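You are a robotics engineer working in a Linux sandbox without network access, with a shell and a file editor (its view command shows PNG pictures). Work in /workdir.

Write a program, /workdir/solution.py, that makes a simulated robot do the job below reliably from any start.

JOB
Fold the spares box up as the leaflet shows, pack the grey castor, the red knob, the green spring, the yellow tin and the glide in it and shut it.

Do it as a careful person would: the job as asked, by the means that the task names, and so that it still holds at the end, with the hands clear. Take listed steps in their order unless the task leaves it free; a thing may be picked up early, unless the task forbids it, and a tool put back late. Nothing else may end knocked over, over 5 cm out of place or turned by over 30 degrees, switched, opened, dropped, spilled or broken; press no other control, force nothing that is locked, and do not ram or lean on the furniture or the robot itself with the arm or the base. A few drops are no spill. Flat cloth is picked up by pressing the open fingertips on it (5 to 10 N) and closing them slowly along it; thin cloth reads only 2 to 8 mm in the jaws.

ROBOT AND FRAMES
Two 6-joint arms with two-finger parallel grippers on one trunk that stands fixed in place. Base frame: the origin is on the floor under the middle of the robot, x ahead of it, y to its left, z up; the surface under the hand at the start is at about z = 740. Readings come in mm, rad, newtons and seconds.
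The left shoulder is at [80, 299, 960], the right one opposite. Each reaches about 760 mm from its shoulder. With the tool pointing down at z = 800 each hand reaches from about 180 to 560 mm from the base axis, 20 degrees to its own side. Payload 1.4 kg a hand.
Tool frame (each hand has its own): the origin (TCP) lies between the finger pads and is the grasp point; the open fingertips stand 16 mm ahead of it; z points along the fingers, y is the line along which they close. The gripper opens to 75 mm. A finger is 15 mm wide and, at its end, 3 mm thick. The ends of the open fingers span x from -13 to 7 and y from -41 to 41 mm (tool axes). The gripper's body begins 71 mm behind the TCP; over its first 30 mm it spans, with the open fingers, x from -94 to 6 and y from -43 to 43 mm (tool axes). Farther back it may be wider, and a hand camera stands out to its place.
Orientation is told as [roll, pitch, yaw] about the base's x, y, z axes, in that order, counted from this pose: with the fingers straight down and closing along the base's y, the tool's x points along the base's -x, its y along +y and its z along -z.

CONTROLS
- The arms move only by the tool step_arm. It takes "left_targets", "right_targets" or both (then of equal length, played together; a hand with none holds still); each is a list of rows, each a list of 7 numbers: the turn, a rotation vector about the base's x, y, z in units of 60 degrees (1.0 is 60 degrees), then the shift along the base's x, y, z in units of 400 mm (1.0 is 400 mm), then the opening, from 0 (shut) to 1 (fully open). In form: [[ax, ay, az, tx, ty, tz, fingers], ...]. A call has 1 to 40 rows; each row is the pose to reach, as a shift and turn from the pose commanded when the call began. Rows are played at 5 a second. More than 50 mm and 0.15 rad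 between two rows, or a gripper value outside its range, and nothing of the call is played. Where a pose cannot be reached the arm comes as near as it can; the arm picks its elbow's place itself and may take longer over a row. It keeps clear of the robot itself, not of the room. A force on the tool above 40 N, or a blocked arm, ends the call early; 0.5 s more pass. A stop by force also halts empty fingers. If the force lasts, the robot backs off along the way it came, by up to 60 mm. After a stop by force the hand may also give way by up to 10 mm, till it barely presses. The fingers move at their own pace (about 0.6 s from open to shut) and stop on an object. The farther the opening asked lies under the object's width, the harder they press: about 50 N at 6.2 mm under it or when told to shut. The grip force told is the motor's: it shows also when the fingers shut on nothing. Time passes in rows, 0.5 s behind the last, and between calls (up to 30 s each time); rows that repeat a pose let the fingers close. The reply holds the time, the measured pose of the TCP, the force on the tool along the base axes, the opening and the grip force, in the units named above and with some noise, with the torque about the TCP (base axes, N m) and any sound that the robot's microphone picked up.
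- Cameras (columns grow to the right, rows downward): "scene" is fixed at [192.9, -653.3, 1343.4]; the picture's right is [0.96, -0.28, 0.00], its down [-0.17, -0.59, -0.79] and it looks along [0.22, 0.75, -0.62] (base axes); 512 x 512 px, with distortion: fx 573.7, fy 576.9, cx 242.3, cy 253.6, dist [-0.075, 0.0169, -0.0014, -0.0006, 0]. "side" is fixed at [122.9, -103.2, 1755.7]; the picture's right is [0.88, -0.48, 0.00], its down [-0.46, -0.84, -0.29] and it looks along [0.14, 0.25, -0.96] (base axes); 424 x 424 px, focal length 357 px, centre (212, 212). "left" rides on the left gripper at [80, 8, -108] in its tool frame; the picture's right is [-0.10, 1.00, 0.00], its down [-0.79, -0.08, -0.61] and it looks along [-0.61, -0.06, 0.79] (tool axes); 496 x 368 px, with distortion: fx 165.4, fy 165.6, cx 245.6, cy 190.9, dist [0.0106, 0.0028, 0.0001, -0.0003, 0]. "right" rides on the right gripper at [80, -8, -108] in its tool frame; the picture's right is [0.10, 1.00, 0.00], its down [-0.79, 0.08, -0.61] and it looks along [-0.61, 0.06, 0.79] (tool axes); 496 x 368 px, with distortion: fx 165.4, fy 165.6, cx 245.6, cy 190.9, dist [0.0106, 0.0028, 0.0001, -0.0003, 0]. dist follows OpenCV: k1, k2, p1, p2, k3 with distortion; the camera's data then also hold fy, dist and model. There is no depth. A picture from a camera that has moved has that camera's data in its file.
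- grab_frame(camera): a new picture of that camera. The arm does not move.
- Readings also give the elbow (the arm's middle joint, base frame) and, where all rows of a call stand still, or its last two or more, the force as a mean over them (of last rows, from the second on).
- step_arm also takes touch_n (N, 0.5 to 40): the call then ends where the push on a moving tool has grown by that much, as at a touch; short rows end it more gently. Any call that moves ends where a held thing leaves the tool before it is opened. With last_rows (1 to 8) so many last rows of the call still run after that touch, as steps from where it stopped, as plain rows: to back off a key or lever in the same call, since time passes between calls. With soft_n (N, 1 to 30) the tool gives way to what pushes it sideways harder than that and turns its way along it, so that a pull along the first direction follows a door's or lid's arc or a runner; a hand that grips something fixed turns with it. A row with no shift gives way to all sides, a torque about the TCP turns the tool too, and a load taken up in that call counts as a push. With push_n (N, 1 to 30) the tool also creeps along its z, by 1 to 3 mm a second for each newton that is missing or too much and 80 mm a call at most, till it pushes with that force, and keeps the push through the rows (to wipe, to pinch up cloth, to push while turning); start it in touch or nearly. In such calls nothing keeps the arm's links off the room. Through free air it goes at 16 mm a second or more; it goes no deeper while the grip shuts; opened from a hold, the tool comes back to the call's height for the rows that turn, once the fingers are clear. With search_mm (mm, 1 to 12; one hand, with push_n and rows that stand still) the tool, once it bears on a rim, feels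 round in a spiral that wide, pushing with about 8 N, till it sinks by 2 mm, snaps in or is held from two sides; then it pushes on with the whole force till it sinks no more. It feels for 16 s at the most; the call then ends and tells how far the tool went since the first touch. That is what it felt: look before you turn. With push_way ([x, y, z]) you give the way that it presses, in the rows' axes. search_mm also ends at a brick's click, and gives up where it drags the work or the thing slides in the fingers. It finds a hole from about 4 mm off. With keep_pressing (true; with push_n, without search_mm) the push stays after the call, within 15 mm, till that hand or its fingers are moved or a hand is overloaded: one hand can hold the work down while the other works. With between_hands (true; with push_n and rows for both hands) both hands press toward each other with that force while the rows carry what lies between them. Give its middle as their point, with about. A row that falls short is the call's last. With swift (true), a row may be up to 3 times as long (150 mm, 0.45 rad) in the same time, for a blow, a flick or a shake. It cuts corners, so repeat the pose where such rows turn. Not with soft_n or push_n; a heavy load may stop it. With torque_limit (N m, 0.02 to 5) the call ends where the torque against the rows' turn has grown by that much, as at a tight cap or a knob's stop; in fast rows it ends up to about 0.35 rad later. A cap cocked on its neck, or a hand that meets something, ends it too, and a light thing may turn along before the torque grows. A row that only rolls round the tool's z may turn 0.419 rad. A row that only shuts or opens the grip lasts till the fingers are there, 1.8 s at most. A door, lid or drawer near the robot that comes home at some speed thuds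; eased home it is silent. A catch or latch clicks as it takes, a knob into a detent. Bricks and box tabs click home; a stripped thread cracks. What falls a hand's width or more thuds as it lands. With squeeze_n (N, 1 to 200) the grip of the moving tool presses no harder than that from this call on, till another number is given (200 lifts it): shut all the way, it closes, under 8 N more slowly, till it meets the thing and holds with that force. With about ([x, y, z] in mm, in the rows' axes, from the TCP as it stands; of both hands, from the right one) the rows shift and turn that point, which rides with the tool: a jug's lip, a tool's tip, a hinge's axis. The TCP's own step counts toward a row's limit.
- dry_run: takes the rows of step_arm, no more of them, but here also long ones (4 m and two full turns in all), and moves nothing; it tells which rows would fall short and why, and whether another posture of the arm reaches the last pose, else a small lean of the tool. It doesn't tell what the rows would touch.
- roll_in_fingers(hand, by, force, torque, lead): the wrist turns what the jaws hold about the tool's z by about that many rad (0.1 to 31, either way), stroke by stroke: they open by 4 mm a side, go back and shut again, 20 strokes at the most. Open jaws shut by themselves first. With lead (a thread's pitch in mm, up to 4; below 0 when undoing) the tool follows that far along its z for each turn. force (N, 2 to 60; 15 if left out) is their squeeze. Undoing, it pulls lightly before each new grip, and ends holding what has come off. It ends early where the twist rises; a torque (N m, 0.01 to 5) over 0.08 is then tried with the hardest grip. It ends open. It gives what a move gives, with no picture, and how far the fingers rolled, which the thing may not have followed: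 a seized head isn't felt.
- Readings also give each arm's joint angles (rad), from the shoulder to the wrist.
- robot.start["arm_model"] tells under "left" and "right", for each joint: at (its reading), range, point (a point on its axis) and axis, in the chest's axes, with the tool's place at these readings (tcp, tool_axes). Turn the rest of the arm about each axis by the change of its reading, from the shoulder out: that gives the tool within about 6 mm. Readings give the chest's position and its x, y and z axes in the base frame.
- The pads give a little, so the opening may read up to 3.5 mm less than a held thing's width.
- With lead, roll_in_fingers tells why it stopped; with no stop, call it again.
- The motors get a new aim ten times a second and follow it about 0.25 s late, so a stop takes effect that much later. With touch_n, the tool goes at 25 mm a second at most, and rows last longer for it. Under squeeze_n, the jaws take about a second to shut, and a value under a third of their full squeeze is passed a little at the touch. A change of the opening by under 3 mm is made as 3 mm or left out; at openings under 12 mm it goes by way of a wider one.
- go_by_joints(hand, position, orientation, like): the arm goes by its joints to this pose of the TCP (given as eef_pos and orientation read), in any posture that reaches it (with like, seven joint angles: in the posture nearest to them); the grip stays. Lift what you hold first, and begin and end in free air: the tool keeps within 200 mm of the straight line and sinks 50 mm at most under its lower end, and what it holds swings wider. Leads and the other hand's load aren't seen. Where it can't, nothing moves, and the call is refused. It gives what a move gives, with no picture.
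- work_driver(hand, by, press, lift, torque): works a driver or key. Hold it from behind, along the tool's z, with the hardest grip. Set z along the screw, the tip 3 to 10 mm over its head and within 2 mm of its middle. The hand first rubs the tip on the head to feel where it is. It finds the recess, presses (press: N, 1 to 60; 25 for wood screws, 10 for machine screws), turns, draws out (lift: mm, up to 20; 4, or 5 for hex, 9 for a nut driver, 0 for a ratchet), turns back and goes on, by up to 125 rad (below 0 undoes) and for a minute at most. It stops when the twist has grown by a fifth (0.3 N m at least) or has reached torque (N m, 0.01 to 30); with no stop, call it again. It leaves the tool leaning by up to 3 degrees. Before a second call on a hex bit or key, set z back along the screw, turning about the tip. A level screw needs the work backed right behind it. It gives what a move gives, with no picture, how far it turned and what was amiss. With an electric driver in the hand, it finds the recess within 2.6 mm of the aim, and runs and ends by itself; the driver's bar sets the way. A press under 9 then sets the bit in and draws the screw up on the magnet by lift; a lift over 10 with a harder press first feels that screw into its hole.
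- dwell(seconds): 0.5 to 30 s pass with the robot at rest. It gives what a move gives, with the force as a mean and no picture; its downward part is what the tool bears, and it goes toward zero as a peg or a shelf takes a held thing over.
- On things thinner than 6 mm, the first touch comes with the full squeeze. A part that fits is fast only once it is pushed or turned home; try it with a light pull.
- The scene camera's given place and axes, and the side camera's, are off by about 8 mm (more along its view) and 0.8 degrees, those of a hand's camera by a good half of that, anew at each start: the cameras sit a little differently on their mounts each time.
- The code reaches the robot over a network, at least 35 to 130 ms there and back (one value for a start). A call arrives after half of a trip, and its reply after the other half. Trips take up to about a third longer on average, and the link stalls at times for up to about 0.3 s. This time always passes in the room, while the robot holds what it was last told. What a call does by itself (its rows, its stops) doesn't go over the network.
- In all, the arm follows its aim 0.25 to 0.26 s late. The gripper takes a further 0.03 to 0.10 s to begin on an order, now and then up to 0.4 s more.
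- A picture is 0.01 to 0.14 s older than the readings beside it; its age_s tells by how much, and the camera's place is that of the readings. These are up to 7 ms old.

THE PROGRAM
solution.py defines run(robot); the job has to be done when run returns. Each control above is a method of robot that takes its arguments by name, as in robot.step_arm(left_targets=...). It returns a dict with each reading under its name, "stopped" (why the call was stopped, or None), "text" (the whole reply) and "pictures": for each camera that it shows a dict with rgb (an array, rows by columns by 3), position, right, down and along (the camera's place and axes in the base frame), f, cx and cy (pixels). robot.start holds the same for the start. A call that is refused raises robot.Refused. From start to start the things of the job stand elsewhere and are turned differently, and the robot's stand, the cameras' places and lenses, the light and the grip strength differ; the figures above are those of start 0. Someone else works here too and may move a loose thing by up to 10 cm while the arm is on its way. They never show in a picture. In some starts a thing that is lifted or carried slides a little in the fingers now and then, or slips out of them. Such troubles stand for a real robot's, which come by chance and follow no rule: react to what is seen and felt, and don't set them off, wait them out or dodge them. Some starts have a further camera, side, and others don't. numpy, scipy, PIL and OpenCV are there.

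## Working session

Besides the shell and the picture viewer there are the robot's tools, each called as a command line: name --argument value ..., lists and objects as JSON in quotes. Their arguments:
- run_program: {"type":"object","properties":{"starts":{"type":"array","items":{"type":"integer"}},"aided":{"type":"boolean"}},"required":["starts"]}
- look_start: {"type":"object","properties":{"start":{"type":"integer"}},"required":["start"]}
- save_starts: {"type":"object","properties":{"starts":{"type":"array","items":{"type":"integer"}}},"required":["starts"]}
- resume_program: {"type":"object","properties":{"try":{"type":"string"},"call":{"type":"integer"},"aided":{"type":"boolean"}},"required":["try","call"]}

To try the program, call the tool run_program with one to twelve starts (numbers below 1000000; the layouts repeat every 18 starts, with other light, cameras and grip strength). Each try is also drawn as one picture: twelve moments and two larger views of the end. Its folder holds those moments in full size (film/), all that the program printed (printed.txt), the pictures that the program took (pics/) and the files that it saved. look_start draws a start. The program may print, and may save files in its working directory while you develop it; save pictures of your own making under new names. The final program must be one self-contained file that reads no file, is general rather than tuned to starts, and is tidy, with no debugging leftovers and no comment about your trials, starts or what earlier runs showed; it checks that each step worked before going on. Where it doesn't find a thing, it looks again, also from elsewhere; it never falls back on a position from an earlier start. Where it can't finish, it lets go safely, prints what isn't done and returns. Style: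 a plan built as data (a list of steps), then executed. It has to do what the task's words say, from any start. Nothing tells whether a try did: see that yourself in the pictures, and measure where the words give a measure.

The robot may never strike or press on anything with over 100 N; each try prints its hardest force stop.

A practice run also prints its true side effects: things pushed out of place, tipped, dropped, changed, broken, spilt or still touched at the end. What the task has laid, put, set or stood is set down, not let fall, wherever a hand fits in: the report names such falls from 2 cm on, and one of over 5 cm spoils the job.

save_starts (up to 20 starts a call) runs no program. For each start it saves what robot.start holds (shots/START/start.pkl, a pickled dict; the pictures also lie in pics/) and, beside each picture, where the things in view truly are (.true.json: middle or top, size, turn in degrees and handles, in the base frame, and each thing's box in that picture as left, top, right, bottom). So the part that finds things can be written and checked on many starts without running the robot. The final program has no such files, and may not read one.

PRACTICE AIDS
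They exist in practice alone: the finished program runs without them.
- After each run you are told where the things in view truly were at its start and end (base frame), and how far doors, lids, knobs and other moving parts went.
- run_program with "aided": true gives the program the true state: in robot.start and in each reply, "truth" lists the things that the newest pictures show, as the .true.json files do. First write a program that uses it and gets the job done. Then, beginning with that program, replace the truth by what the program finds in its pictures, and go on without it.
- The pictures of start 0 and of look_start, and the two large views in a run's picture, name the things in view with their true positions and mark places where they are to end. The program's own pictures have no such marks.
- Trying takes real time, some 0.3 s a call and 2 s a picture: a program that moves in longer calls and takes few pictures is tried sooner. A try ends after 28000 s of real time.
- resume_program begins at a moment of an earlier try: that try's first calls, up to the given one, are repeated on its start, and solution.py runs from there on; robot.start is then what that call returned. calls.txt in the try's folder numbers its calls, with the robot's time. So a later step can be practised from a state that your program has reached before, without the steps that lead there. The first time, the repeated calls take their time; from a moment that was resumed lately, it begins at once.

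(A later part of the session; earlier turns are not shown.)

```bash
cd /workdir && cat src/a_base.py src/b_arm.py
```

```text
"""Folds the spares box as its leaflet shows, packs the five spares and shuts it.

Lengths are mm, forces N, angles of creases degrees. The box frame has its origin on the table
under the middle of the base, x towards a side wall and y towards the lid.
"""
import copy
import functools
import itertools
from dataclasses import dataclass, field, replace

import cv2
import numpy as np
from scipy.sparse.csgraph import dijkstra
from scipy.spatial.transform import Rotation

TABLE = 740.0
UP = np.array([0.0, 0.0, 1.0])
rad = np.radians


class Trouble(Exception):
    """A step did not go as planned."""


class NoRoom(Trouble):
    """No way was found for the hands to do something."""


# ---------------------------------------------------------------- geometry

def spin(axis, angle):
    """Rotation(s) about the x (0), y (1) or z (2) axis."""
    c, s = np.cos(angle), np.sin(angle)
    i, j = (axis + 1) % 3, (axis + 2) % 3
    R = np.zeros(np.shape(angle) + (3, 3))
    R[..., axis, axis] = 1
    R[..., i, i], R[..., i, j], R[..., j, i], R[..., j, j] = c, -s, s, c
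    return R


def turn(vector):
    return cv2.Rodrigues(np.array(vector, float))[0]


def rotvec(R):
    return Rotation.from_matrix(R).as_rotvec()


def vec(x, y, z):
    return np.stack(np.broadcast_arrays(x, y, z), -1).astype(float)


def times(R, v):
    v = np.asarray(v, float)
    return v @ R.T if R.ndim == 2 else (R @ v[..., None])[..., 0]


def rigid(R=np.eye(3), p=(0, 0, 0)):
    T = np.zeros(np.broadcast_shapes(R.shape[:-2], np.shape(p)[:-1]) + (4, 4))
    T[..., :3, :3], T[..., :3, 3], T[..., 3, 3] = R, p, 1
    return T


def shift(x, y, z):
    return rigid(p=vec(x, y, z))


def apply(T, points):
    return times(T[..., :3, :3], points) + T[..., :3, 3]


def inverse(T):
    R = np.swapaxes(T[..., :3, :3], -1, -2)
    return rigid(R, -times(R, T[..., :3, 3]))


def nudge(x):
    return rigid(turn(x[3:6]), x[:3])


def gap(A, B):
    """Distance and angle between two poses."""
    return np.linalg.norm(B[:3, 3] - A[:3, 3]), np.linalg.norm(rotvec(B[:3, :3] @ A[:3, :3].T))


def blend(A, B, u):
    R = turn(u * rotvec(B[:3, :3] @ A[:3, :3].T)) @ A[:3, :3]
    return rigid(R, A[:3, 3] + u * (B[:3, 3] - A[:3, 3]))


def flat_pose(x, y, yaw):
    return rigid(spin(2, yaw), vec(x, y, TABLE))


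def moved(planes, T):
    """The planes (outward normal, offset) of a convex solid after a rigid motion."""
    normals = planes[:, :3] @ T[:3, :3].T
    return np.hstack([normals, planes[:, 3:] + normals @ T[:3, 3:]])


def beyond(points, planes):
    """For each plane, how far the points lie outside it."""
    planes = planes.astype(points.dtype)
    return (planes[:, :3] @ points.reshape(-1, 3).T - planes[:, 3:]).reshape(len(planes), *points.shape[:-1])


def solid_distance(points, planes):
    return beyond(points, planes).max(0)


def grid(*axes):
    return np.array(list(itertools.product(*axes)), float)


# ---------------------------------------------------------------- the blank

HALF = 1.5   # half the thickness of the card
WALL = 53.0  # from the crease at a wall's foot to the one at its top


@dataclass
class Panel:
    """A convex piece of card; it lies `way` from its crease, which is `offset` from the origin."""
    parent: str
    way: tuple
    offset: float
    corners: np.ndarray

    def __post_init__(self):
        V = np.array(self.corners, float)
        if np.sum(V[:, 0] * np.roll(V[:, 1], -1) - V[:, 1] * np.roll(V[:, 0], -1)) < 0:
            V = V[::-1]
        self.corners = V
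        sides = np.roll(V, -1, 0) - V
        lengths = np.hypot(*sides.T)
        sides = sides / lengths[:, None]
        normals = vec(sides[:, 1], -sides[:, 0], 0)
        self.planes = np.vstack([[0, 0, 1, HALF], [0, 0, -1, HALF],
                                 np.c_[normals, np.sum(normals[:, :2] * V, 1)]])
        self.edge_points = np.array([[*(a + d * t), z, *d, 0] for a, d, n in zip(V, sides, lengths)
                                     for t in np.arange(min(5, n / 2), n - 1, 6) for z in (HALF, -HALF)])
        self.width = (V @ self.way).max() - self.offset
        self.length = np.ptp(V @ self.way[::-1])


def make_panels():
    def band(x0, y0, x1, y1):
        return [(x0, y0), (x1, y1), (-x1, y1), (-x0, y0)]

    panels = {'base': Panel('', (0, 0), 0, band(96.6, -76.5, 96.6, 76.5)),
              'front': Panel('base', (0, -1), 76.5, band(96.6, -76.5, 96.6, -129.5)),
              'top': Panel('front', (0, -1), 129.5, band(93.8, -129.5, 93.8, -136.6)),
              'inner': Panel('top', (0, -1), 136.6, band(93.8, -136.6, 90.9, -189.2)),
              'back': Panel('base', (0, 1), 76.5, band(96.6, 76.5, 96.6, 129.5)),
              'lid': Panel('back', (0, 1), 129.5, band(92.9, 129.5, 92.9, 273.4)),
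              'flap': Panel('lid', (0, 1), 272.5, band(87.2, 273.4, 75.4, 317.2))}
    tab = np.array([(36, -189.2), (36, -192.1), (68, -192.1), (68, -189.2)])
    side = np.array([(96.6, -73.3), (149.8, -73.3), (149.8, 73.3), (96.6, 73.3)])
    ear = np.array([(99.5, 73.3), (147.9, 73.3), (147.9, 113.9), (138, 133.7), (99.5, 133.7)])
    wing = np.array([(92.9, 135.5), (107, 141.3), (122, 157.7), (137, 185.3), (137, 248.7), (92.9, 266.2)])
    for s, name in ((1, 'right '), (-1, 'left ')):
        panels[name + 'tab'] = Panel('inner', (0, -1), 189.2, tab * [s, 1])
        panels[name + 'side'] = Panel('base', (s, 0), 96.6, side * [s, 1])
        panels[name + 'back ear'] = Panel(name + 'side', (0, 1), 73.3, ear * [s, 1])
        panels[name + 'front ear'] = Panel(name + 'side', (0, -1), 73.3, ear * [s, -1])
        panels[name + 'wing'] = Panel('lid', (s, 0), 92, wing * [s, 1])
    return panels


PANELS = make_panels()
CREASES = [name for name in PANELS if name != 'base' and not name.endswith('tab')]


def panel_frames(folds):
    """For each panel, the map from the flat blank (z = 0 in mid card) to the box frame."""
    frames = {'base': shift(0, 0, HALF)}
    for name, panel in list(PANELS.items())[1:]:
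        x, y = panel.way
        hinge = vec(x, y, 0) * panel.offset
        R = turn(vec(y, -x, 0) * rad(folds.get(name, 0.0)))
        frames[name] = frames[panel.parent] @ rigid(R, hinge - R @ hinge)
    return frames


def crease_frame(name):
    """On the flat blank: origin on the panel's crease, x along the panel, z up."""
    x = vec(*PANELS[name].way, 0)
    return rigid(np.c_[x, np.cross(UP, x), UP], x * PANELS[name].offset)


def rest_after(fold):
    """The angle that a crease springs back to."""
    return max(0.0, 0.59 * (fold - 15.5), fold - 69)


def crease_moment(name, angle, rest):
    """N mm to hold a crease, which now rests at `rest`, at this angle."""
    farthest = min(max(rest, 0) / 0.59 + 15.5, max(rest, 0) + 69)
    share = np.clip((angle - rest) / (farthest - rest), 0, 1)
    ears = np.interp(angle, [130, 150], [0, 230]) if name.endswith('side') else 0  # their roots meet the walls
    share *= 0.5 if name in ('top', 'inner') else 1
    return PANELS[name].length * (1.5 + 0.0116 * max(angle, farthest)) * share + ears


def card_distance(points, name, frame):
    """Distance of points from a panel."""
    out = np.maximum(beyond(points, moved(PANELS[name].planes, frame)), 0)
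    return np.sqrt((out[0] + out[1]) ** 2 + out[2:].max(0) ** 2)
from a_base import *
# ---------------------------------------------------------------- the arms

DOWN = np.diag([-1.0, 1.0, -1.0])
LOWEST = np.array([-2.583, -1.536, 0.38, -1.536, 0.035, -2.059])
HIGHEST = np.array([3.019, 2.059, 3.054, 1.536, 3.107, 2.059])
STIFFNESS = np.array([75, 72, 75, 21, 18, 15.0])      # N m / rad of the servos
DRAG = np.array([3.5, 10, 7, 5, 6, 6]) * 1e-3         # rad by which friction makes a joint trail
FLEX = np.array([1, 1.2, 0.5, 5, 7, 3]) * 1e-3        # rad / N m that the encoders do not see
PLAY = np.array([2.6, 0.6, 0, 0, 1, 0.7]) * 1e-3      # rad of backlash
LINK_WEIGHTS = np.array([0, 1.4, 1, 0.45, 0.4, 0.75]) * 9.81
TIP = np.array([0, 0, 16.0])
OPEN = 75.0


def chain(side, q):
    """Points on the six joint axes, the axes, and the tool's pose. side: 1 left, -1 right."""
    q = np.moveaxis(q, -1, 0)
    A0 = spin(2, q[0])
    A1 = A0 @ spin(1, q[1])
    A2 = A1 @ spin(1, q[2] - np.pi / 2)
    A3 = A2 @ spin(1, q[3] - np.pi / 2)
    A4 = A3 @ spin(0, np.pi / 2 - q[4])
    A5 = A4 @ spin(2, -q[5])
    steps = [0 * A0[..., 0] + [60, -300, 960], A0 @ [20, 0, 0], A1 @ [0, 0, 264], A2 @ [245, 0, 60],
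             A3 @ [0, 0, -74], 0 * A0[..., 0], A5 @ [-44, 0, -166.3]]
    mirror = np.array([1, -side, 1])
    points = np.cumsum(np.stack(steps, -2), -2) * mirror
    axes = np.stack([A0[..., 2], A0[..., 1], A0[..., 1], A0[..., 1], -A3[..., 0], -A4[..., 2]], -2)
    R = A5 @ DOWN * np.outer(mirror, mirror)
    return points[..., :6, :], axes * mirror * -side, rigid(R, points[..., 6, :])


def joints_of(side, T):
    """Joint angles for tool pose(s); beyond its reach the elbow comes out over-stretched."""
    mirror = np.array([1, -side, 1])
    M = T[..., :3, :3] * np.outer(mirror, mirror) @ DOWN
    wrist = T[..., :3, 3] * mirror + M @ [44, 0, 166.3] - [60, -300, 960]
    q0 = np.arctan2(wrist[..., 1], wrist[..., 0])
    N = spin(2, -q0) @ M
    pitch = np.arctan2(N[..., 0, 2], N[..., 2, 2])
    out = np.hypot(wrist[..., 0], wrist[..., 1]) - 20 + 74 * np.sin(pitch)
    up = wrist[..., 2] + 74 * np.cos(pitch)
    upper, fore = 264.0, np.hypot(245, 60)
    cosine = (out ** 2 + up ** 2 - upper ** 2 - fore ** 2) / (2 * upper * fore)
    bend = np.arccos(np.clip(cosine, -1, 1))
    q1 = np.arctan2(out, up) - np.arctan2(fore * np.sin(bend), upper + fore * np.cos(bend))
    q2 = bend + np.arctan2(60, 245) - np.maximum(cosine - 1, 0)
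    return np.stack([q0, q1, q2, pitch - q1 - q2 + np.pi, np.arccos(np.clip(-N[..., 1, 2], -1, 1)),
                     -np.arctan2(N[..., 1, 0], N[..., 1, 1])], -1)


def joint_room(q):
    return np.minimum(q - LOWEST, HIGHEST - q).min(-1)


def hand(yaw, lean_x=0.0, lean_y=0.0):
    """Tool orientation: fingers down, turned by yaw, then their tips swung towards +x and +y."""
    return spin(1, -rad(lean_x)) @ spin(0, rad(lean_y)) @ spin(2, rad(yaw)) @ DOWN


def place(R, point, at=TIP):
    """The tool pose with orientation R that has the tool's point `at` at `point`."""
    return rigid(R, np.asarray(point, float) - times(R, at))


class Arm:
    """Turns true poses and wanted forces into rows for a soft arm with calibration errors.

    The calibration holds six joint offsets, the camera's mount and the pose of the arm's foot.
    """

    def __init__(self, name, reply, calibration):
        self.name, self.side = name, 1 if name == 'left' else -1
        self.calibration = calibration
        self.heading = np.zeros(6)
        self.at, self.load, self.bulk = TIP, None, 0.0
        self.home = place(hand(15 * self.side), [290, 400 * self.side, 930])
        self.read(reply)
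        self.opening = OPEN
        self.restart()

    def read(self, reply):
        R = Rotation.from_euler('xyz', reply[self.name + '_orientation']).as_matrix() @ DOWN
        self.told = rigid(R, reply[self.name + '_eef_pos'])
        self.force = np.array(reply[self.name + '_force'], float)
        self.width = float(reply[self.name + '_width'])

    def restart(self):
        """Take the measured pose as the commanded one."""
        self.rows, self.push = [], np.zeros(6)
        self.aim = self.last_row = self.told
        self.plan = self.pose()
        self.q = self.joints(self.plan)

    def foot(self, calibration):
        centre = np.array([60, 300 * self.side, 960.0])
        R = turn(calibration[15:18])
        return rigid(R, centre + calibration[12:15] - R @ centre)

    def joints(self, T):
        return joints_of(self.side, inverse(self.foot(self.calibration)) @ T)

    def yielding(self, q, push, at):
        """What the joints give unseen under weight and push, and the torques of the push."""
        P, Z, T = chain(self.side, q)
        lever = apply(T, at)[..., None, :] - P
        torque = np.sum(np.cross(Z, lever) * push[..., None, :3] + Z * push[..., None, 3:], -1) * 1e-3
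        centres = (P + P[..., [0, 2, 3, 4, 4, 5], :]) / 2
        centres[..., 5, :] += 70 * Z[..., 5, :]
        carried = np.triu(np.ones((6, 6))) * LINK_WEIGHTS
        moment = carried @ centres - P * carried.sum(1)[:, None]
        weight = (moment[..., 0] * Z[..., 1] - moment[..., 1] * Z[..., 0]) * 1e-3
        return FLEX * (weight - torque) - PLAY * np.clip(self.heading + torque / 0.3, -1, 1), torque

    def aim_joints(self, q, push, at):
        give, torque = self.yielding(q, push, at)
        return q - self.calibration[:6] - give + torque / STIFFNESS

    def softness(self, T, at=TIP):
        """The matrix of how far (mm / N) a point of the tool gives way."""
        P, Z, tool = chain(self.side, self.joints(T))
        speed = np.cross(Z, apply(tool, at)[..., None, :] - P)
        return np.swapaxes(speed, -1, -2) @ (speed / STIFFNESS[:, None]) * 1e-3

    def firmest(self, T, at=TIP):
        """The hardest press downwards that does not take the aim so far off that the arm counts as blocked."""
        return np.minimum(19, 88 / np.linalg.norm(self.softness(T, at)[..., 2], axis=-1))

    def bent_joints(self):
        q = joints_of(self.side, self.told)
        return q + self.yielding(q, self.push, self.at)[0]

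    def pose(self, calibration=None, bent=None):
        """Where the tool truly is."""
        calibration = self.calibration if calibration is None else calibration
        bent = self.bent_joints() if bent is None else bent
        return self.foot(calibration) @ chain(self.side, bent + calibration[:6])[2]

    def add(self, q, push):
        self.heading = np.clip(self.heading + 3 * (q - self.q) / DRAG, -1, 1)
        aim = self.aim_joints(q, push, self.at) + DRAG * self.heading
        if joint_room(aim) < -0.03:
            raise Trouble(f'the {self.name} arm cannot reach')
        T = chain(self.side, aim)[2]
        distance, angle = gap(self.last_row, T)
        n = int(max(distance / 48, angle / 0.145)) + 1
        self.rows += [(blend(self.last_row, T, k / n), self.opening) for k in range(1, n + 1)]
        self.last_row, self.q = T, q

    def go(self, T, push=(), opening=None, at=None, step=30.0):
        """Queue a straight move of the tool's point `at`, ending with this force and torque there."""
        push = np.r_[push, np.zeros(6 - len(push))]
        self.opening = self.opening if opening is None else opening
        self.at = self.at if at is None else at
        point = rigid(p=self.at)
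        distance, angle = gap(self.plan @ point, T @ point)
        n = int(max(distance / step, angle / 0.12, np.linalg.norm((push - self.push)[:3]) / 4.5)) + 1
        for u in np.arange(1, n + 1) / n:
            pose = blend(self.plan @ point, T @ point, u) @ inverse(point)
            self.add(self.joints(pose), self.push + u * (push - self.push))
        self.plan, self.push = T, push
        return self

    def swing(self, path):
        """Queue a free move through these joint angles."""
        self.push = np.zeros(6)
        for q in path:
            self.add(q, self.push)
        self.plan = self.foot(self.calibration) @ chain(self.side, self.q)[2]
        return self

    def wait(self, rows=1, opening=None):
        self.opening = self.opening if opening is None else opening
        self.rows += [(self.last_row, self.opening)] * rows
        return self

    def rise(self, height):
        return self.go(self.plan).go(shift(0, 0, height) @ self.plan)


def beads(a, b, n):
    return np.linspace(a, b, n)


def finger_beads():
    """Spheres (x, y, z, radius) that fill one shut finger, from its tip up."""
    rows = []
    for depth, n in ((2, 2), (11, 3), (23, 4), (38, 5), (56, 5), (74, 5)):
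        taper = np.interp(np.linspace(0, 1, n), [0, 0.35, 1], [0.3 if depth > 30 else 0.12, 0.28, 0.12])
        radius = (3.5 + depth * taper) / 2
        x = np.linspace(7 - radius[0], -8 - 1.08 * depth + radius[-1], n)
        rows.append(np.c_[x, radius, np.full(n, 16 - depth), radius])
    return np.vstack(rows)


FINGER = finger_beads()
BODY = np.vstack([beads((-10, -29, -86, 23), (-76, -26, -86, 23), 3), beads((-10, 29, -86, 23), (-76, 26, -86, 23), 3),
                  beads((-44, 0, -115, 33), (-44, 0, -175, 33), 3), beads((10, 0, -125, 14), (86, 0, -116, 20), 4)])
TIP_BEADS = np.flatnonzero(np.tile(FINGER[:, 2] > 0, 2))
PAD_BEADS = np.flatnonzero(np.tile(FINGER[:, 2] > -45, 2))
RADII = np.r_[FINGER[:, 3], FINGER[:, 3], BODY[:, 3], [36] * 2, [38] * 5, [42, 48, 52], [50, 46, 44, 44]]


def arm_beads(side, q, opening):
    """Centres of the spheres (RADII) that fill fingers, hand, wrist and arm."""
    P, Z, T = chain(side, q)
    finger = FINGER[:, :3] + vec(0, np.asarray(opening)[..., None] / 2, 0)
    tool = np.concatenate([finger, finger * [1, -1, 1], np.broadcast_to(BODY[:, :3], finger.shape[:-2] + (len(BODY), 3))], -2)
    shoulder, elbow, fore, wrist = (P[..., k:k + 1, :] for k in (1, 2, 3, 4))
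    forward = Z[..., 4:5, :] * side
    return np.concatenate([tool @ np.swapaxes(T[..., :3, :3], -1, -2) + T[..., None, :3, 3],
                           wrist + forward * [[45], [70]], wrist + (fore - wrist) * [[0.55], [1]],
                           fore + (elbow - fore) * np.linspace(0.15, 1, 6)[:, None],
                           elbow + (shoulder - elbow) * np.linspace(0.18, 0.72, 4)[:, None]], -2)
```

```bash
cd /workdir && cat src/c_sight.py src/d_plan.py
```

```text
from b_arm import *
# ---------------------------------------------------------------- seeing the card

MOUNT = {'left': rigid(turn([-0.4967, -0.5469, 1.6024]), [79.8, 7.7, -107.7]),
         'right': rigid(turn([-0.5342, -0.4843, 1.4156]), [79.8, -7.7, -107.7])}
OPEN_TIPS = np.array([[6, -40, 16.5], [6, 40, 16.5]])


class Lens:
    """A picture with its camera model."""

    def __init__(self, picture, gains, arm):
        self.arm, self.bent, self.hidden = arm, None, None
        self.image = (picture['rgb'] * gains).astype(np.float32)
        self.size = np.array(self.image.shape[1::-1])
        self.focal = np.array([picture['f'], picture.get('fy', picture['f'])])
        self.centre = np.array([picture['cx'], picture['cy']])
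        self.dist = np.array(picture.get('dist', np.zeros(5)), float)
        U, _, V = np.linalg.svd(np.c_[picture['right'], picture['down'], picture['along']])
        self.pose = rigid(U @ V, picture['position'])

    def warp(self, n):
        x, y = n[..., 0], n[..., 1]
        r = np.minimum(x * x + y * y, 6.0)
        k1, k2, p1, p2, k3 = self.dist
        gain = 1 + r * (k1 + r * (k2 + r * k3))
        return np.stack([x * gain + 2 * p1 * x * y + p2 * (r + 2 * x * x),
                         y * gain + p1 * (r + 2 * y * y) + 2 * p2 * x * y], -1)

    def pixels(self, points):
        return self.warp(points[..., :2] / np.maximum(points[..., 2:], 1.0)) * self.focal + self.centre

    def rays(self, pixels):
        n = warped = (np.asarray(pixels, float) - self.centre) / self.focal
        for _ in range(5):
            n = n + warped - self.warp(n)
        return vec(n[..., 0], n[..., 1], 1)

    def shows(self, points, border=6):
        pixels = self.pixels(points)
        inside = (pixels > border).all(-1) & (pixels < self.size - 1 - border).all(-1)
        return (points[..., 2] > 25) & inside & (sample(self.hidden, pixels) < 0.01)

    def hide(self, centres, radii, solid):
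        """Mark the part of the picture that these spheres and this convex solid cover."""
        pixels = np.stack(np.meshgrid(*[np.arange(1.5, n, 4) for n in self.size]), -1)
        rays, centres = self.rays(pixels).reshape(-1, 3), apply(inverse(self.pose), centres)
        distance = np.linalg.norm(centres, axis=1)
        radii, apart = radii + 2 + 0.03 * distance, distance > radii + 32
        covered = rays @ centres[apart].T > np.outer(np.linalg.norm(rays, axis=1), np.sqrt((distance ** 2 - radii ** 2)[apart]))
        covered = covered.any(1) | (hit(moved(solid, inverse(self.pose)), rays) < np.inf)
        self.hidden = cv2.resize(np.float32(covered.reshape(pixels.shape[:2])), tuple(self.size))


def white_balance(picture):
    """Gains that take out a hand camera's colour cast, judged by the gripper's grey body."""
    grey = picture['rgb'][290:360, 200:300].mean((0, 1))
    return np.array([1.035, 1.02, 0.965]) * grey.mean() / grey


def sample(image, pixels):
    flat = pixels.astype(np.float32).reshape(len(pixels), -1, 2)
    values = cv2.remap(image, flat[..., 0], flat[..., 1], cv2.INTER_LINEAR, borderMode=cv2.BORDER_REPLICATE)
    return values.reshape(pixels.shape[:-1] + image.shape[2:])


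def warmth(rgb):
    return (rgb[..., 0] - rgb[..., 2]) / (rgb[..., 0] + rgb[..., 2] + 10)


def hit(planes, rays):
    """Depth at which rays from the origin enter a convex solid."""
    slope = planes[:, :3] @ rays.T
    t = planes[:, 3:] / np.where(abs(slope) < 1e-9, 1e-9, slope)
    enter, leave = np.where(slope < 0, t, -np.inf).max(0), np.where(slope >= 0, t, np.inf).min(0)
    return np.where((enter < leave) & (enter > 0), enter, np.inf)


def cast(frames, rays):
    """Depth of the first panel on each ray; frames map the panels to the camera."""
    return np.min([hit(moved(PANELS[name].planes, T), rays) for name, T in frames.items()], 0)


EDGE_POINTS = np.vstack([panel.edge_points for panel in PANELS.values()])
EDGE_OWNER = np.repeat(np.arange(len(PANELS)), [len(panel.edge_points) for panel in PANELS.values()])


def edge_points(frames, index=slice(None), ahead=0.0):
    T = np.array(list(frames.values()))[EDGE_OWNER[index]]
    return apply(T, EDGE_POINTS[index, :3] + ahead * EDGE_POINTS[index, 3:])


def silhouette(lens, frames, every=1):
    """The edge points on the card's outline in a picture: their numbers, pixels and outward normals."""
    points = edge_points(frames)
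    pixels = lens.pixels(points)
    along = lens.pixels(edge_points(frames, ahead=1.0)) - pixels
    length = np.hypot(*along.T)
    index = np.flatnonzero(lens.shows(points) & (length * points[:, 2] / lens.focal[0] > 0.25))[::every]
    pixels, normals = pixels[index], along[index, ::-1] * [1, -1] / length[index, None]
    card = np.array([cast(frames, lens.rays(pixels + normals * k)) < np.inf for k in (-5, -2.5, -0.15, 0.15, 2.5, 5)])
    outward, inward = card[:3].all(0) & ~card[3:].any(0), card[3:].all(0) & ~card[:3].any(0)
    normals[inward] *= -1
    keep = outward | inward
    return index[keep], pixels[keep], normals[keep]


def find_edges(image, pixels, normals, span):
    """How far along each normal the card ends against the table, and whether it was seen to."""
    span = span[:, None]
    reach = np.ceil(span.max())
    k = np.arange(-reach - 3, reach + 4.0)
    lines = pixels[:, None] + normals[:, None] * k[:, None]
    colour = np.mean([sample(image, lines + normals[:, None, ::-1] * [-j, j]) for j in (-1.2, 0, 1.2)], 0)
    u = colour[..., 0] - colour[..., 2]
    fall = (u[:, :-4] + 1.5 * u[:, 1:-3] - 1.5 * u[:, 3:-1] - u[:, 4:]) / 2.5
    inner, outer, here, k = colour[:, :-6], colour[:, 6:], fall[:, 1:-1], k[3:-3]
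    good = ((here >= fall[:, :-2]) & (here > fall[:, 2:]) & (here > 12) & (abs(k) <= span) & (warmth(inner) > 0.09)
            & (warmth(outer) < np.minimum(warmth(inner) - 0.12, 0.08)))
    score = good * np.minimum(here, 45) * np.exp(-0.7 * (k / span) ** 2)
    best = score.argmax(1)
    a, b, c = (fall[np.arange(len(pixels)), best + j] for j in range(3))
    return k[best] + np.clip(0.5 * (a - c) / np.minimum(a - 2 * b + c, -1e-6), -0.5, 0.5), score.max(1) > 0


def find_fingertip(grey, pixel, r=14):
    """The pixel of the dark fingertip near this one, if it stands against an even background."""
    u, v = pixel.astype(int)
    patch = grey[v - r:v + r + 8, u - r:u + r + 1]
    light, dark = np.median(patch[:r // 2]), np.percentile(patch[-8:], 15)
    if light < 1.5 * dark + 10:
        return None
    count, labels = cv2.connectedComponents((patch < (light + dark) / 2).astype(np.uint8))
    finger = (labels == np.bincount(labels[-1], minlength=count)[1:].argmax() + 1).astype(np.uint8)
    top = np.flatnonzero(finger.any(1))[0]
    near = cv2.dilate(finger, np.ones((5, 5)))
    ring = (cv2.dilate(near, np.ones((5, 5))) > near)[:top + 8]
    core = cv2.erode(finger, np.ones((3, 3)))[top + 4:top + 9] > 0
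    if not 4 < top < len(patch) - 9 or not core.any():
        return None
    around = patch[:top + 8][ring]
    light = np.median(around)
    if around.std() > 0.08 * light:
        return None
    cover = np.clip((light - patch) / (light - np.median(patch[top + 4:top + 9][core])), 0, 1) * near
    widths = cover.sum(1)
    row = np.interp(2.0, np.maximum.accumulate(widths[:top + 6]), np.arange(top + 6))
    middles = cover @ np.arange(2 * r + 1) / np.maximum(widths, 1e-6)
    return np.array([u - r + np.interp(row + np.arange(2, 6), np.arange(len(patch)), middles).mean(), v - r + row])


def slopes(function, x, index):
    """Jacobian of a function with respect to some entries of x."""
    value = function(x)
    J = np.zeros((len(value), len(x)))
    for i in index:
        J[:, i] = (function(x + 1e-5 * (np.arange(len(x)) == i)) - value) / 1e-5
    return J


class Belief:
    """Kalman filter for the box's place, its creases, both arms' calibration and one picture's jitter."""

    PLACE = np.arange(3)
    FOLDS = np.arange(3, 3 + len(CREASES))
    ARM = {'left': FOLDS[-1] + 1 + np.arange(18), 'right': FOLDS[-1] + 19 + np.arange(18)}
    JITTER = FOLDS[-1] + 37 + np.arange(6)

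    def __init__(self):
        self.x = np.zeros(self.JITTER[-1] + 1)
        self.P = np.eye(len(self.x)) * 0.2 ** 2
        for index in self.ARM.values():
            self.expect(index, [0, -0.011, 0.012] + [0] * 11 + [-2, 0, -0.014, 0],
                        [0.01, 0.012, 0.015, 0.035, 0.03, 0.05, 4, 4, 5] + [0.008] * 3 + [5, 5, 5, 0.008, 0.008, 0.003])

    def box(self, x=None):
        return flat_pose(*(self.x if x is None else x)[self.PLACE])

    def folds(self, x=None):
        return dict(zip(CREASES, (self.x if x is None else x)[self.FOLDS]))

    def expect(self, index, value, deviation):
        self.x[index] = value
        self.P[index, :] = self.P[:, index] = 0
        self.P[index, index] = np.square(deviation)

    def expect_folds(self, folds, deviation):
        self.expect(self.FOLDS[[CREASES.index(name) for name in folds]], list(folds.values()), deviation)

    def loosen(self, mm):
        self.P[self.PLACE, self.PLACE] += np.square([mm, mm, mm / 150])

    def camera(self, lens, x):
        arm, calibration = lens.arm, x[self.ARM[lens.arm.name]]
        return arm.pose(calibration, lens.bent) @ MOUNT[arm.name] @ nudge(calibration[6:12]) @ nudge(x[self.JITTER])

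    def see_fingertips(self, lens):
        index = self.ARM[lens.arm.name][6:12]
        for tip in OPEN_TIPS:
            def pixel(x):
                return lens.pixels(apply(inverse(MOUNT[lens.arm.name] @ nudge(x[index])), tip))

            seen = find_fingertip(lens.image.mean(2), pixel(0 * self.x))
            if seen is None:
                continue
            J, error = slopes(pixel, self.x, index), seen - pixel(self.x)
            S = J @ self.P @ J.T + 0.25 * np.eye(2)
            if error @ np.linalg.solve(S, error) < 14:
                gain = self.P @ J.T @ np.linalg.inv(S)
                self.x, self.P = self.x + gain @ error, self.P - gain @ S @ gain.T

    def see_card(self, lens):
        """Fit the card's outline to a picture; returns the share of the outline that was found."""
        self.expect(self.JITTER, 0, [0.7] * 3 + [0.002] * 3)
        x, C, W, share = self.x.copy(), self.P, np.linalg.inv(self.P), np.nan

        def view(x):
            return inverse(self.camera(lens, x)) @ self.box(x)

        for round_ in range(7):
            V, frames = view(x), panel_frames(self.folds(x))
            index, pixels, normals = silhouette(lens, {name: V @ T for name, T in frames.items()})
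            if len(index) < 8:
                break

            def across(V, points):
                return np.sum(lens.pixels(apply(V, points)) * normals, 1)

            points = edge_points(frames, index)
            J = (slopes(lambda x: across(view(x), points), x, np.r_[self.PLACE, self.ARM[lens.arm.name], self.JITTER])
                 + slopes(lambda x: across(V, edge_points(panel_frames(self.folds(x)), index)), x, self.FOLDS))
            doubt = np.maximum(np.sum(J @ self.P * J, 1) * 0.36 ** round_, np.sum(J @ C * J, 1))
            span = np.clip(2.5 * np.sqrt(doubt), 3, 28)
            offset, found = find_edges(lens.image, pixels, normals, span)
            J, offset, span, change = J[found], offset[found], span[found], np.zeros(len(x))
            for k in (2, 3, 5):
                scale = np.maximum(span / k, 0.6)
                weight = 0.2 / scale ** 2 / (1 + ((offset - J @ change) / scale) ** 2) ** 1.5
                H = W + J.T @ (J * weight[:, None])
                change = np.linalg.solve(H, J.T @ (weight * offset) - W @ (x - self.x))
            x, C = x + change, np.linalg.inv(H)
            tolerance = np.maximum(1.2, 1.8 * lens.focal[0] / apply(V, points[found])[:, 2])
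            share = np.sum(abs(offset - J @ change) < tolerance) / len(index)
        self.x, self.P = x, (C + C.T) / 2
        lens.pose = self.camera(lens, x)
        self.x[self.JITTER] = 0
        return share
from c_sight import *
# ---------------------------------------------------------------- choosing and making moves

SHELF = np.array([[1, 0, 0, 172], [0, 1, 0, 425], [0, -1, 0, 425], [0, 0, 1, 853], [0, 0, -1, -795.0]])
UNLIMITED = 200


@dataclass
class Move:
    """A waypoint of a stroke. Pose, push and point hold one entry for each option of the stroke."""
    pose: np.ndarray
    opening: float = 0.0
    force: np.ndarray = (0.0, 0.0, 0.0)
    torque: np.ndarray = (0.0, 0.0, 0.0)
    at: np.ndarray = (0.0, 0.0, 16.0)
    folds: dict = field(default_factory=dict)   # creases that the stroke has bent by then
    touches: tuple = ()                         # panels or spares that the pads may touch
    box: np.ndarray = None                      # where the stroke has dragged the box by then
    grip: float = 0.0                           # how far under `opening` the jaws are asked to go
    step: float = 30.0
    pause: int = 0
    cost: np.ndarray = 0.0                      # how little each option is liked

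    def push(self):
        return np.concatenate(np.broadcast_arrays(self.force, self.torque), -1).astype(float)


@dataclass
class Stroke:
    """The ways to do one thing: rows of options, and an arm's moves for such rows."""
    options: np.ndarray
    moves: callable
    mismatch: callable = None  # of a hold: how badly each row suits the working hand's option


def penalty(margin):
    return np.where(margin > 0, np.exp(-np.maximum(margin, 0)), np.inf)


def arm_gap(one, many):
    """Least distance of one arm's beads from each set of the other's."""
    one, many = (np.float32(points - [350, 0, 850]) for points in (one, many))
    square = (many * many).sum(-1)[..., None] + (one * one).sum(-1) - 2 * many @ one.T
    return (np.sqrt(np.maximum(square, 0)) - np.float32(RADII[:, None] + RADII)).min((1, 2))


class Hands:
    """Both arms, what is known of the table, and moves that keep clear of it."""

    def __init__(self, robot):
        self.robot, self.belief = robot, Belief()
        self.arms = [Arm(name, robot.start, self.belief.x[Belief.ARM[name]]) for name in ('left', 'right')]
        self.gains = {arm: white_balance(robot.start['pictures'][arm.name]) for arm in self.arms}
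        self.spares, self.packed, self.obstacles, self.clicks = {}, [], [], 0
        self.sights = {arm: Lens(robot.start['pictures'][arm.name], 1, arm) for arm in self.arms}
        for arm, lens in self.sights.items():
            lens.pose = arm.plan @ MOUNT[arm.name]
            lens.hide(self.shapes(arm, arm.q, 0)[0], RADII, SHELF)

    def other(self, arm):
        return self.arms[arm is self.arms[0]]

    def call(self, control, **arguments):
        return getattr(self.robot, control)(**arguments)

    def play(self, **options):
        """Play the queued rows of both arms together."""
        queues = {arm: arm.rows for arm in self.arms if arm.rows}
        for arm in self.arms:
            arm.rows = []
        count = max(map(len, queues.values()), default=0)
        for first in range(0, count, 40):
            parts = {arm: [rows[min(k, len(rows) - 1)] for k in range(first, min(count, first + 40))]
                     for arm, rows in queues.items()}
            targets = {arm.name + '_targets': [[*rotvec(T[:3, :3] @ arm.aim[:3, :3].T) / rad(60),
                                                *(T[:3, 3] - arm.aim[:3, 3]) / 400, opening / OPEN]
                                               for T, opening in part] for arm, part in parts.items()}
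            try:
                reply = self.call('step_arm', **targets, **options)
            except self.robot.Refused as refusal:
                for arm in parts:
                    arm.restart()
                raise Trouble(f'a move was refused: {refusal}') from None
            for arm in self.arms:
                arm.read(reply)
            for arm, part in parts.items():
                arm.aim = part[-1][0]
            self.clicks += reply['text'].count('click')
            if reply['stopped'] or 'out of reach' in reply['text']:
                for arm in parts:
                    arm.restart()
                raise Trouble(f'a move was cut short: {reply["stopped"] or "out of reach"}')

    def level(self):
        """Let the arm with fewer queued rows wait for the other."""
        for arm in self.arms:
            arm.wait(max(len(self.other(arm).rows) - len(arm.rows), 0))

    def picture(self, arm):
        lens = Lens(self.call('grab_frame', camera=arm.name)['pictures'][arm.name], self.gains[arm], arm)
        arm.told = lens.pose @ inverse(MOUNT[arm.name])
        lens.bent = arm.bent_joints()
        if arm.width > OPEN - 1:
            self.belief.see_fingertips(lens)
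        lens.pose = self.belief.camera(lens, self.belief.x)
        bodies = [self.shapes(each, each.joints(each.pose()), each.width)[0] for each in self.arms]
        lens.hide(np.vstack(bodies), np.tile(RADII, 2), SHELF + [0, 0, 0, 10])
        return lens

    def fit(self, lenses):
        """Learn from these pictures if they show the card about where it is thought to be; says whether they do."""
        belief = copy.deepcopy(self.belief)
        shares = [share for share in map(belief.see_card, lenses) if share >= 0]
        if shares and np.mean(shares) < 0.5:
            return False
        self.belief = belief
        for arm in self.arms:
            arm.calibration = belief.x[Belief.ARM[arm.name]]
        return True

    def look(self, arm):
        lens = self.picture(arm)
        if not self.fit([lens]):
            raise Trouble('the box is not where it was')
        return lens

    def shapes(self, arm, q, opening, push=np.zeros(6), at=TIP):
        """Beads of the arm as it stands, beads as its controller sees it, and the room left to its joints."""
        aim = arm.aim_joints(q, push, at)
        real = apply(arm.foot(arm.calibration), arm_beads(arm.side, q, opening))
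        return real, arm_beads(arm.side, aim, opening), joint_room(aim)

    def margins(self, shapes, folds={}, touches=(), box=None, bulk=0.0):
        """Clearances, each in units of what is comfortable; `bulk` is how far a load stands out from the fingertips."""
        real, aimed, room = shapes
        tips, pads = np.zeros((2, len(RADII)), np.float32)
        tips[TIP_BEADS] = pads[PAD_BEADS] = 999
        radii = RADII + bulk * (tips > 0)
        card, things = np.full((2,) + real.shape[:-1], 999, np.float32)
        local = np.float32(apply(inverse(self.belief.box() if box is None else box), real))
        for name, frame in panel_frames(self.belief.folds() | folds).items():
            card = np.minimum(card, card_distance(local, name, frame) + pads * (name in touches))
        for name, spare in self.spares.items():
            if spare.pose is not None:
                things = np.minimum(things, spare.distance(real) + pads * (name in touches))
        for planes in self.obstacles:
            things = np.minimum(things, (solid_distance(real, planes) - RADII - 6) / 2 + RADII)
        clearances = [(card - 1, 5), (things - 1, 5), (real[..., 2] - TABLE + tips * (bulk == 0), 3),
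                      (np.minimum(solid_distance(real, SHELF), solid_distance(aimed, SHELF)) - 2, 5)]
        return np.stack([room / 0.06] + [(d - radii).min(-1) / unit for d, unit in clearances], -1)

    def rate(self, arm, moves):
        """The options of a stroke that can be made: their numbers, their costs and their beads at each move."""
        count = max(len(move.pose) for move in moves)
        joints = [np.broadcast_to(arm.joints(move.pose), (count, 6)) for move in moves]
        keep = np.flatnonzero(joint_room(np.array(joints)).min(0) > -0.05)
        cost, shapes = np.zeros((len(keep), 5)), []
        for move, q in zip(moves, joints):
            if not len(keep):
                break
            push, at = np.broadcast_to(move.push(), (count, 6)), np.broadcast_to(move.at, (count, 3))
            shape = self.shapes(arm, q[keep], move.opening, push[keep], at[keep])
            cost = np.maximum(cost, penalty(self.margins(shape, move.folds, move.touches, move.box)))
            good = np.isfinite(cost).all(1)
            keep, cost, shapes = keep[good], cost[good], [s[:, good] for s in shapes + [np.array(shape[:2])]]
        return keep, cost.sum(1) + np.broadcast_to(sum(move.cost for move in moves), count)[keep], np.array(shapes)

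    def choose(self, stroke, hold=None, arms=None):
        """The least cost of a stroke, its arm and option, and the other arm's option for holding meanwhile."""
        best, choice = np.inf, None
        for arm in arms or self.arms:
            moves = stroke.moves(arm, stroke.options)
            keep, cost, shapes = self.rate(arm, moves)
            if not len(keep):
                continue
            if hold is None:
                if cost.min() < best:
                    best, choice = cost.min(), (arm, stroke.options[keep[cost.argmin()]], None)
                continue
            holding = hold.moves(self.other(arm), hold.options)
            holding += [replace(holding[-1], folds=move.folds, cost=0) for move in moves if move.folds]
            held, held_cost, held_shapes = self.rate(self.other(arm), holding)
            for i in np.argsort(cost)[:200 * bool(len(held))]:
                total = cost[i] + held_cost + hold.mismatch(hold.options[held], stroke.options[keep[i]])
                crowding = np.zeros(len(held))
                for shape in shapes[::-1, :, i]:
                    for k in (0, 1):
                        j = np.flatnonzero(total + crowding < best)
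                        crowding[j] = np.maximum(crowding[j], penalty((arm_gap(shape[k], held_shapes[-1, k, j]) - 5) / 8))
                j = np.argmin(total + crowding)
                if total[j] + crowding[j] < best:
                    best, choice = total[j] + crowding[j], (arm, stroke.options[keep[i]], hold.options[held[j]])
        return best, choice

    def clearances(self, arm, q, opening):
        """The margins of an arm in free air, and last its margin from the other arm."""
        other = self.other(arm)
        beside, shapes = self.shapes(other, other.q, other.width, other.push, other.at), self.shapes(arm, q, opening)
        apart = np.minimum(arm_gap(beside[0], shapes[0]), arm_gap(beside[1], shapes[1]))
        return np.c_[self.margins(shapes, bulk=arm.bulk), (apart - (5 if other.push.any() else 25)) / 8]

    def route(self, arm, goal, opening):
        """The legs, in joint angles, of a free way to a pose, or None; the opening changes after the first leg."""
        margins = functools.partial(self.clearances, arm)

        def toll(q, room):
            height = chain(arm.side, q)[2][:, 2, 3] - TABLE
            return 0.1 + np.exp(-np.clip(room / 3, -2, None)).sum(1) + height / 500 * (arm.load is not None)

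        start, end = arm.joints(np.array([arm.plan, goal]))
        first, last = margins(start[None], arm.width)[0], margins(end[None], opening)[0]
        allowed = np.minimum(0, np.minimum(first, np.r_[last[:-1], 0]) - 0.3)
        spread = grid((230, 330, 450), np.array([0, 130, 260, 400]) * arm.side, (830, 900, 970))
        vias = [[arm.home], *[place(T[:3, :3], spread) for T in (arm.plan, goal)],
                *[shift([0, 0, 0, -60], np.array([0, 0, 80, 0]) * arm.side, [45, 110, 30, 30]) @ T for T in (arm.plan, goal)]]
        vias = np.vstack([(start + end) / 2, arm.joints(np.vstack(vias))])
        nodes = np.vstack([start, end, vias[(margins(vias, opening) >= allowed).all(1)]])
        rows = np.ceil(np.max(abs(nodes[:, None] - nodes) / [0.06, 0.07, 0.09, 0.11, 0.11, 0.13], -1) + 1e-6)
        tolls = toll(nodes, margins(nodes, opening))
        cost, legs = rows * np.minimum(tolls[:, None], tolls) + 0.2, {}
        cost[0, 1] = np.inf
        while True:
            before, way = dijkstra(cost, indices=0, return_predecessors=True)[1], [1]
            if before[1] < 0:
                return None
            while way[0]:
                way.insert(0, before[way[0]])
            if all(leg in legs for leg in zip(way, way[1:])):
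                return [legs[leg] for leg in zip(way, way[1:])]
            for i, j in zip(way, way[1:]):
                if (i, j) not in legs:
                    legs[i, j] = q = np.linspace(nodes[i], nodes[j], int(rows[i, j]) + 1)[1:]
                    room = margins(q, opening if i else arm.width)
                    cost[i, j] = toll(q, room).sum() + 0.2 if (room >= allowed).all() else np.inf

    def travel(self, arm, goal, opening=None, ask=True):
        """Queue a move through free air; the other arm makes way if it has to."""
        opening, other = arm.opening if opening is None else opening, self.other(arm)
        legs = self.route(arm, goal, opening)
        if legs is None and ask and not other.push.any():
            self.travel(other, other.home, ask=False)
            self.play()
            legs = self.route(arm, goal, opening)
        if legs is None:
            raise Trouble(f'no free way for the {arm.name} arm')
        arm.swing(legs[0])
        arm.opening = opening
        return arm.swing(np.vstack(legs[1:]))

    def park(self, arm):
        if gap(arm.plan, arm.home)[0] > 25:
            self.travel(arm, arm.home)
            self.play()

    def follow(self, arm, moves, holder=None):
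        """Queue a stroke; the hand that holds the work leans against its sideways push."""
        for move in moves:
            arm.go(move.pose, move.push(), max(move.opening - move.grip, 0), np.array(move.at), move.step)
            arm.wait(move.pause)
            if holder:
                holder.wait(max(0, len(arm.rows) - len(holder.rows) - 1))
                holder.go(holder.plan, np.r_[-0.45 * move.push()[:2], holder.push[2]])
```

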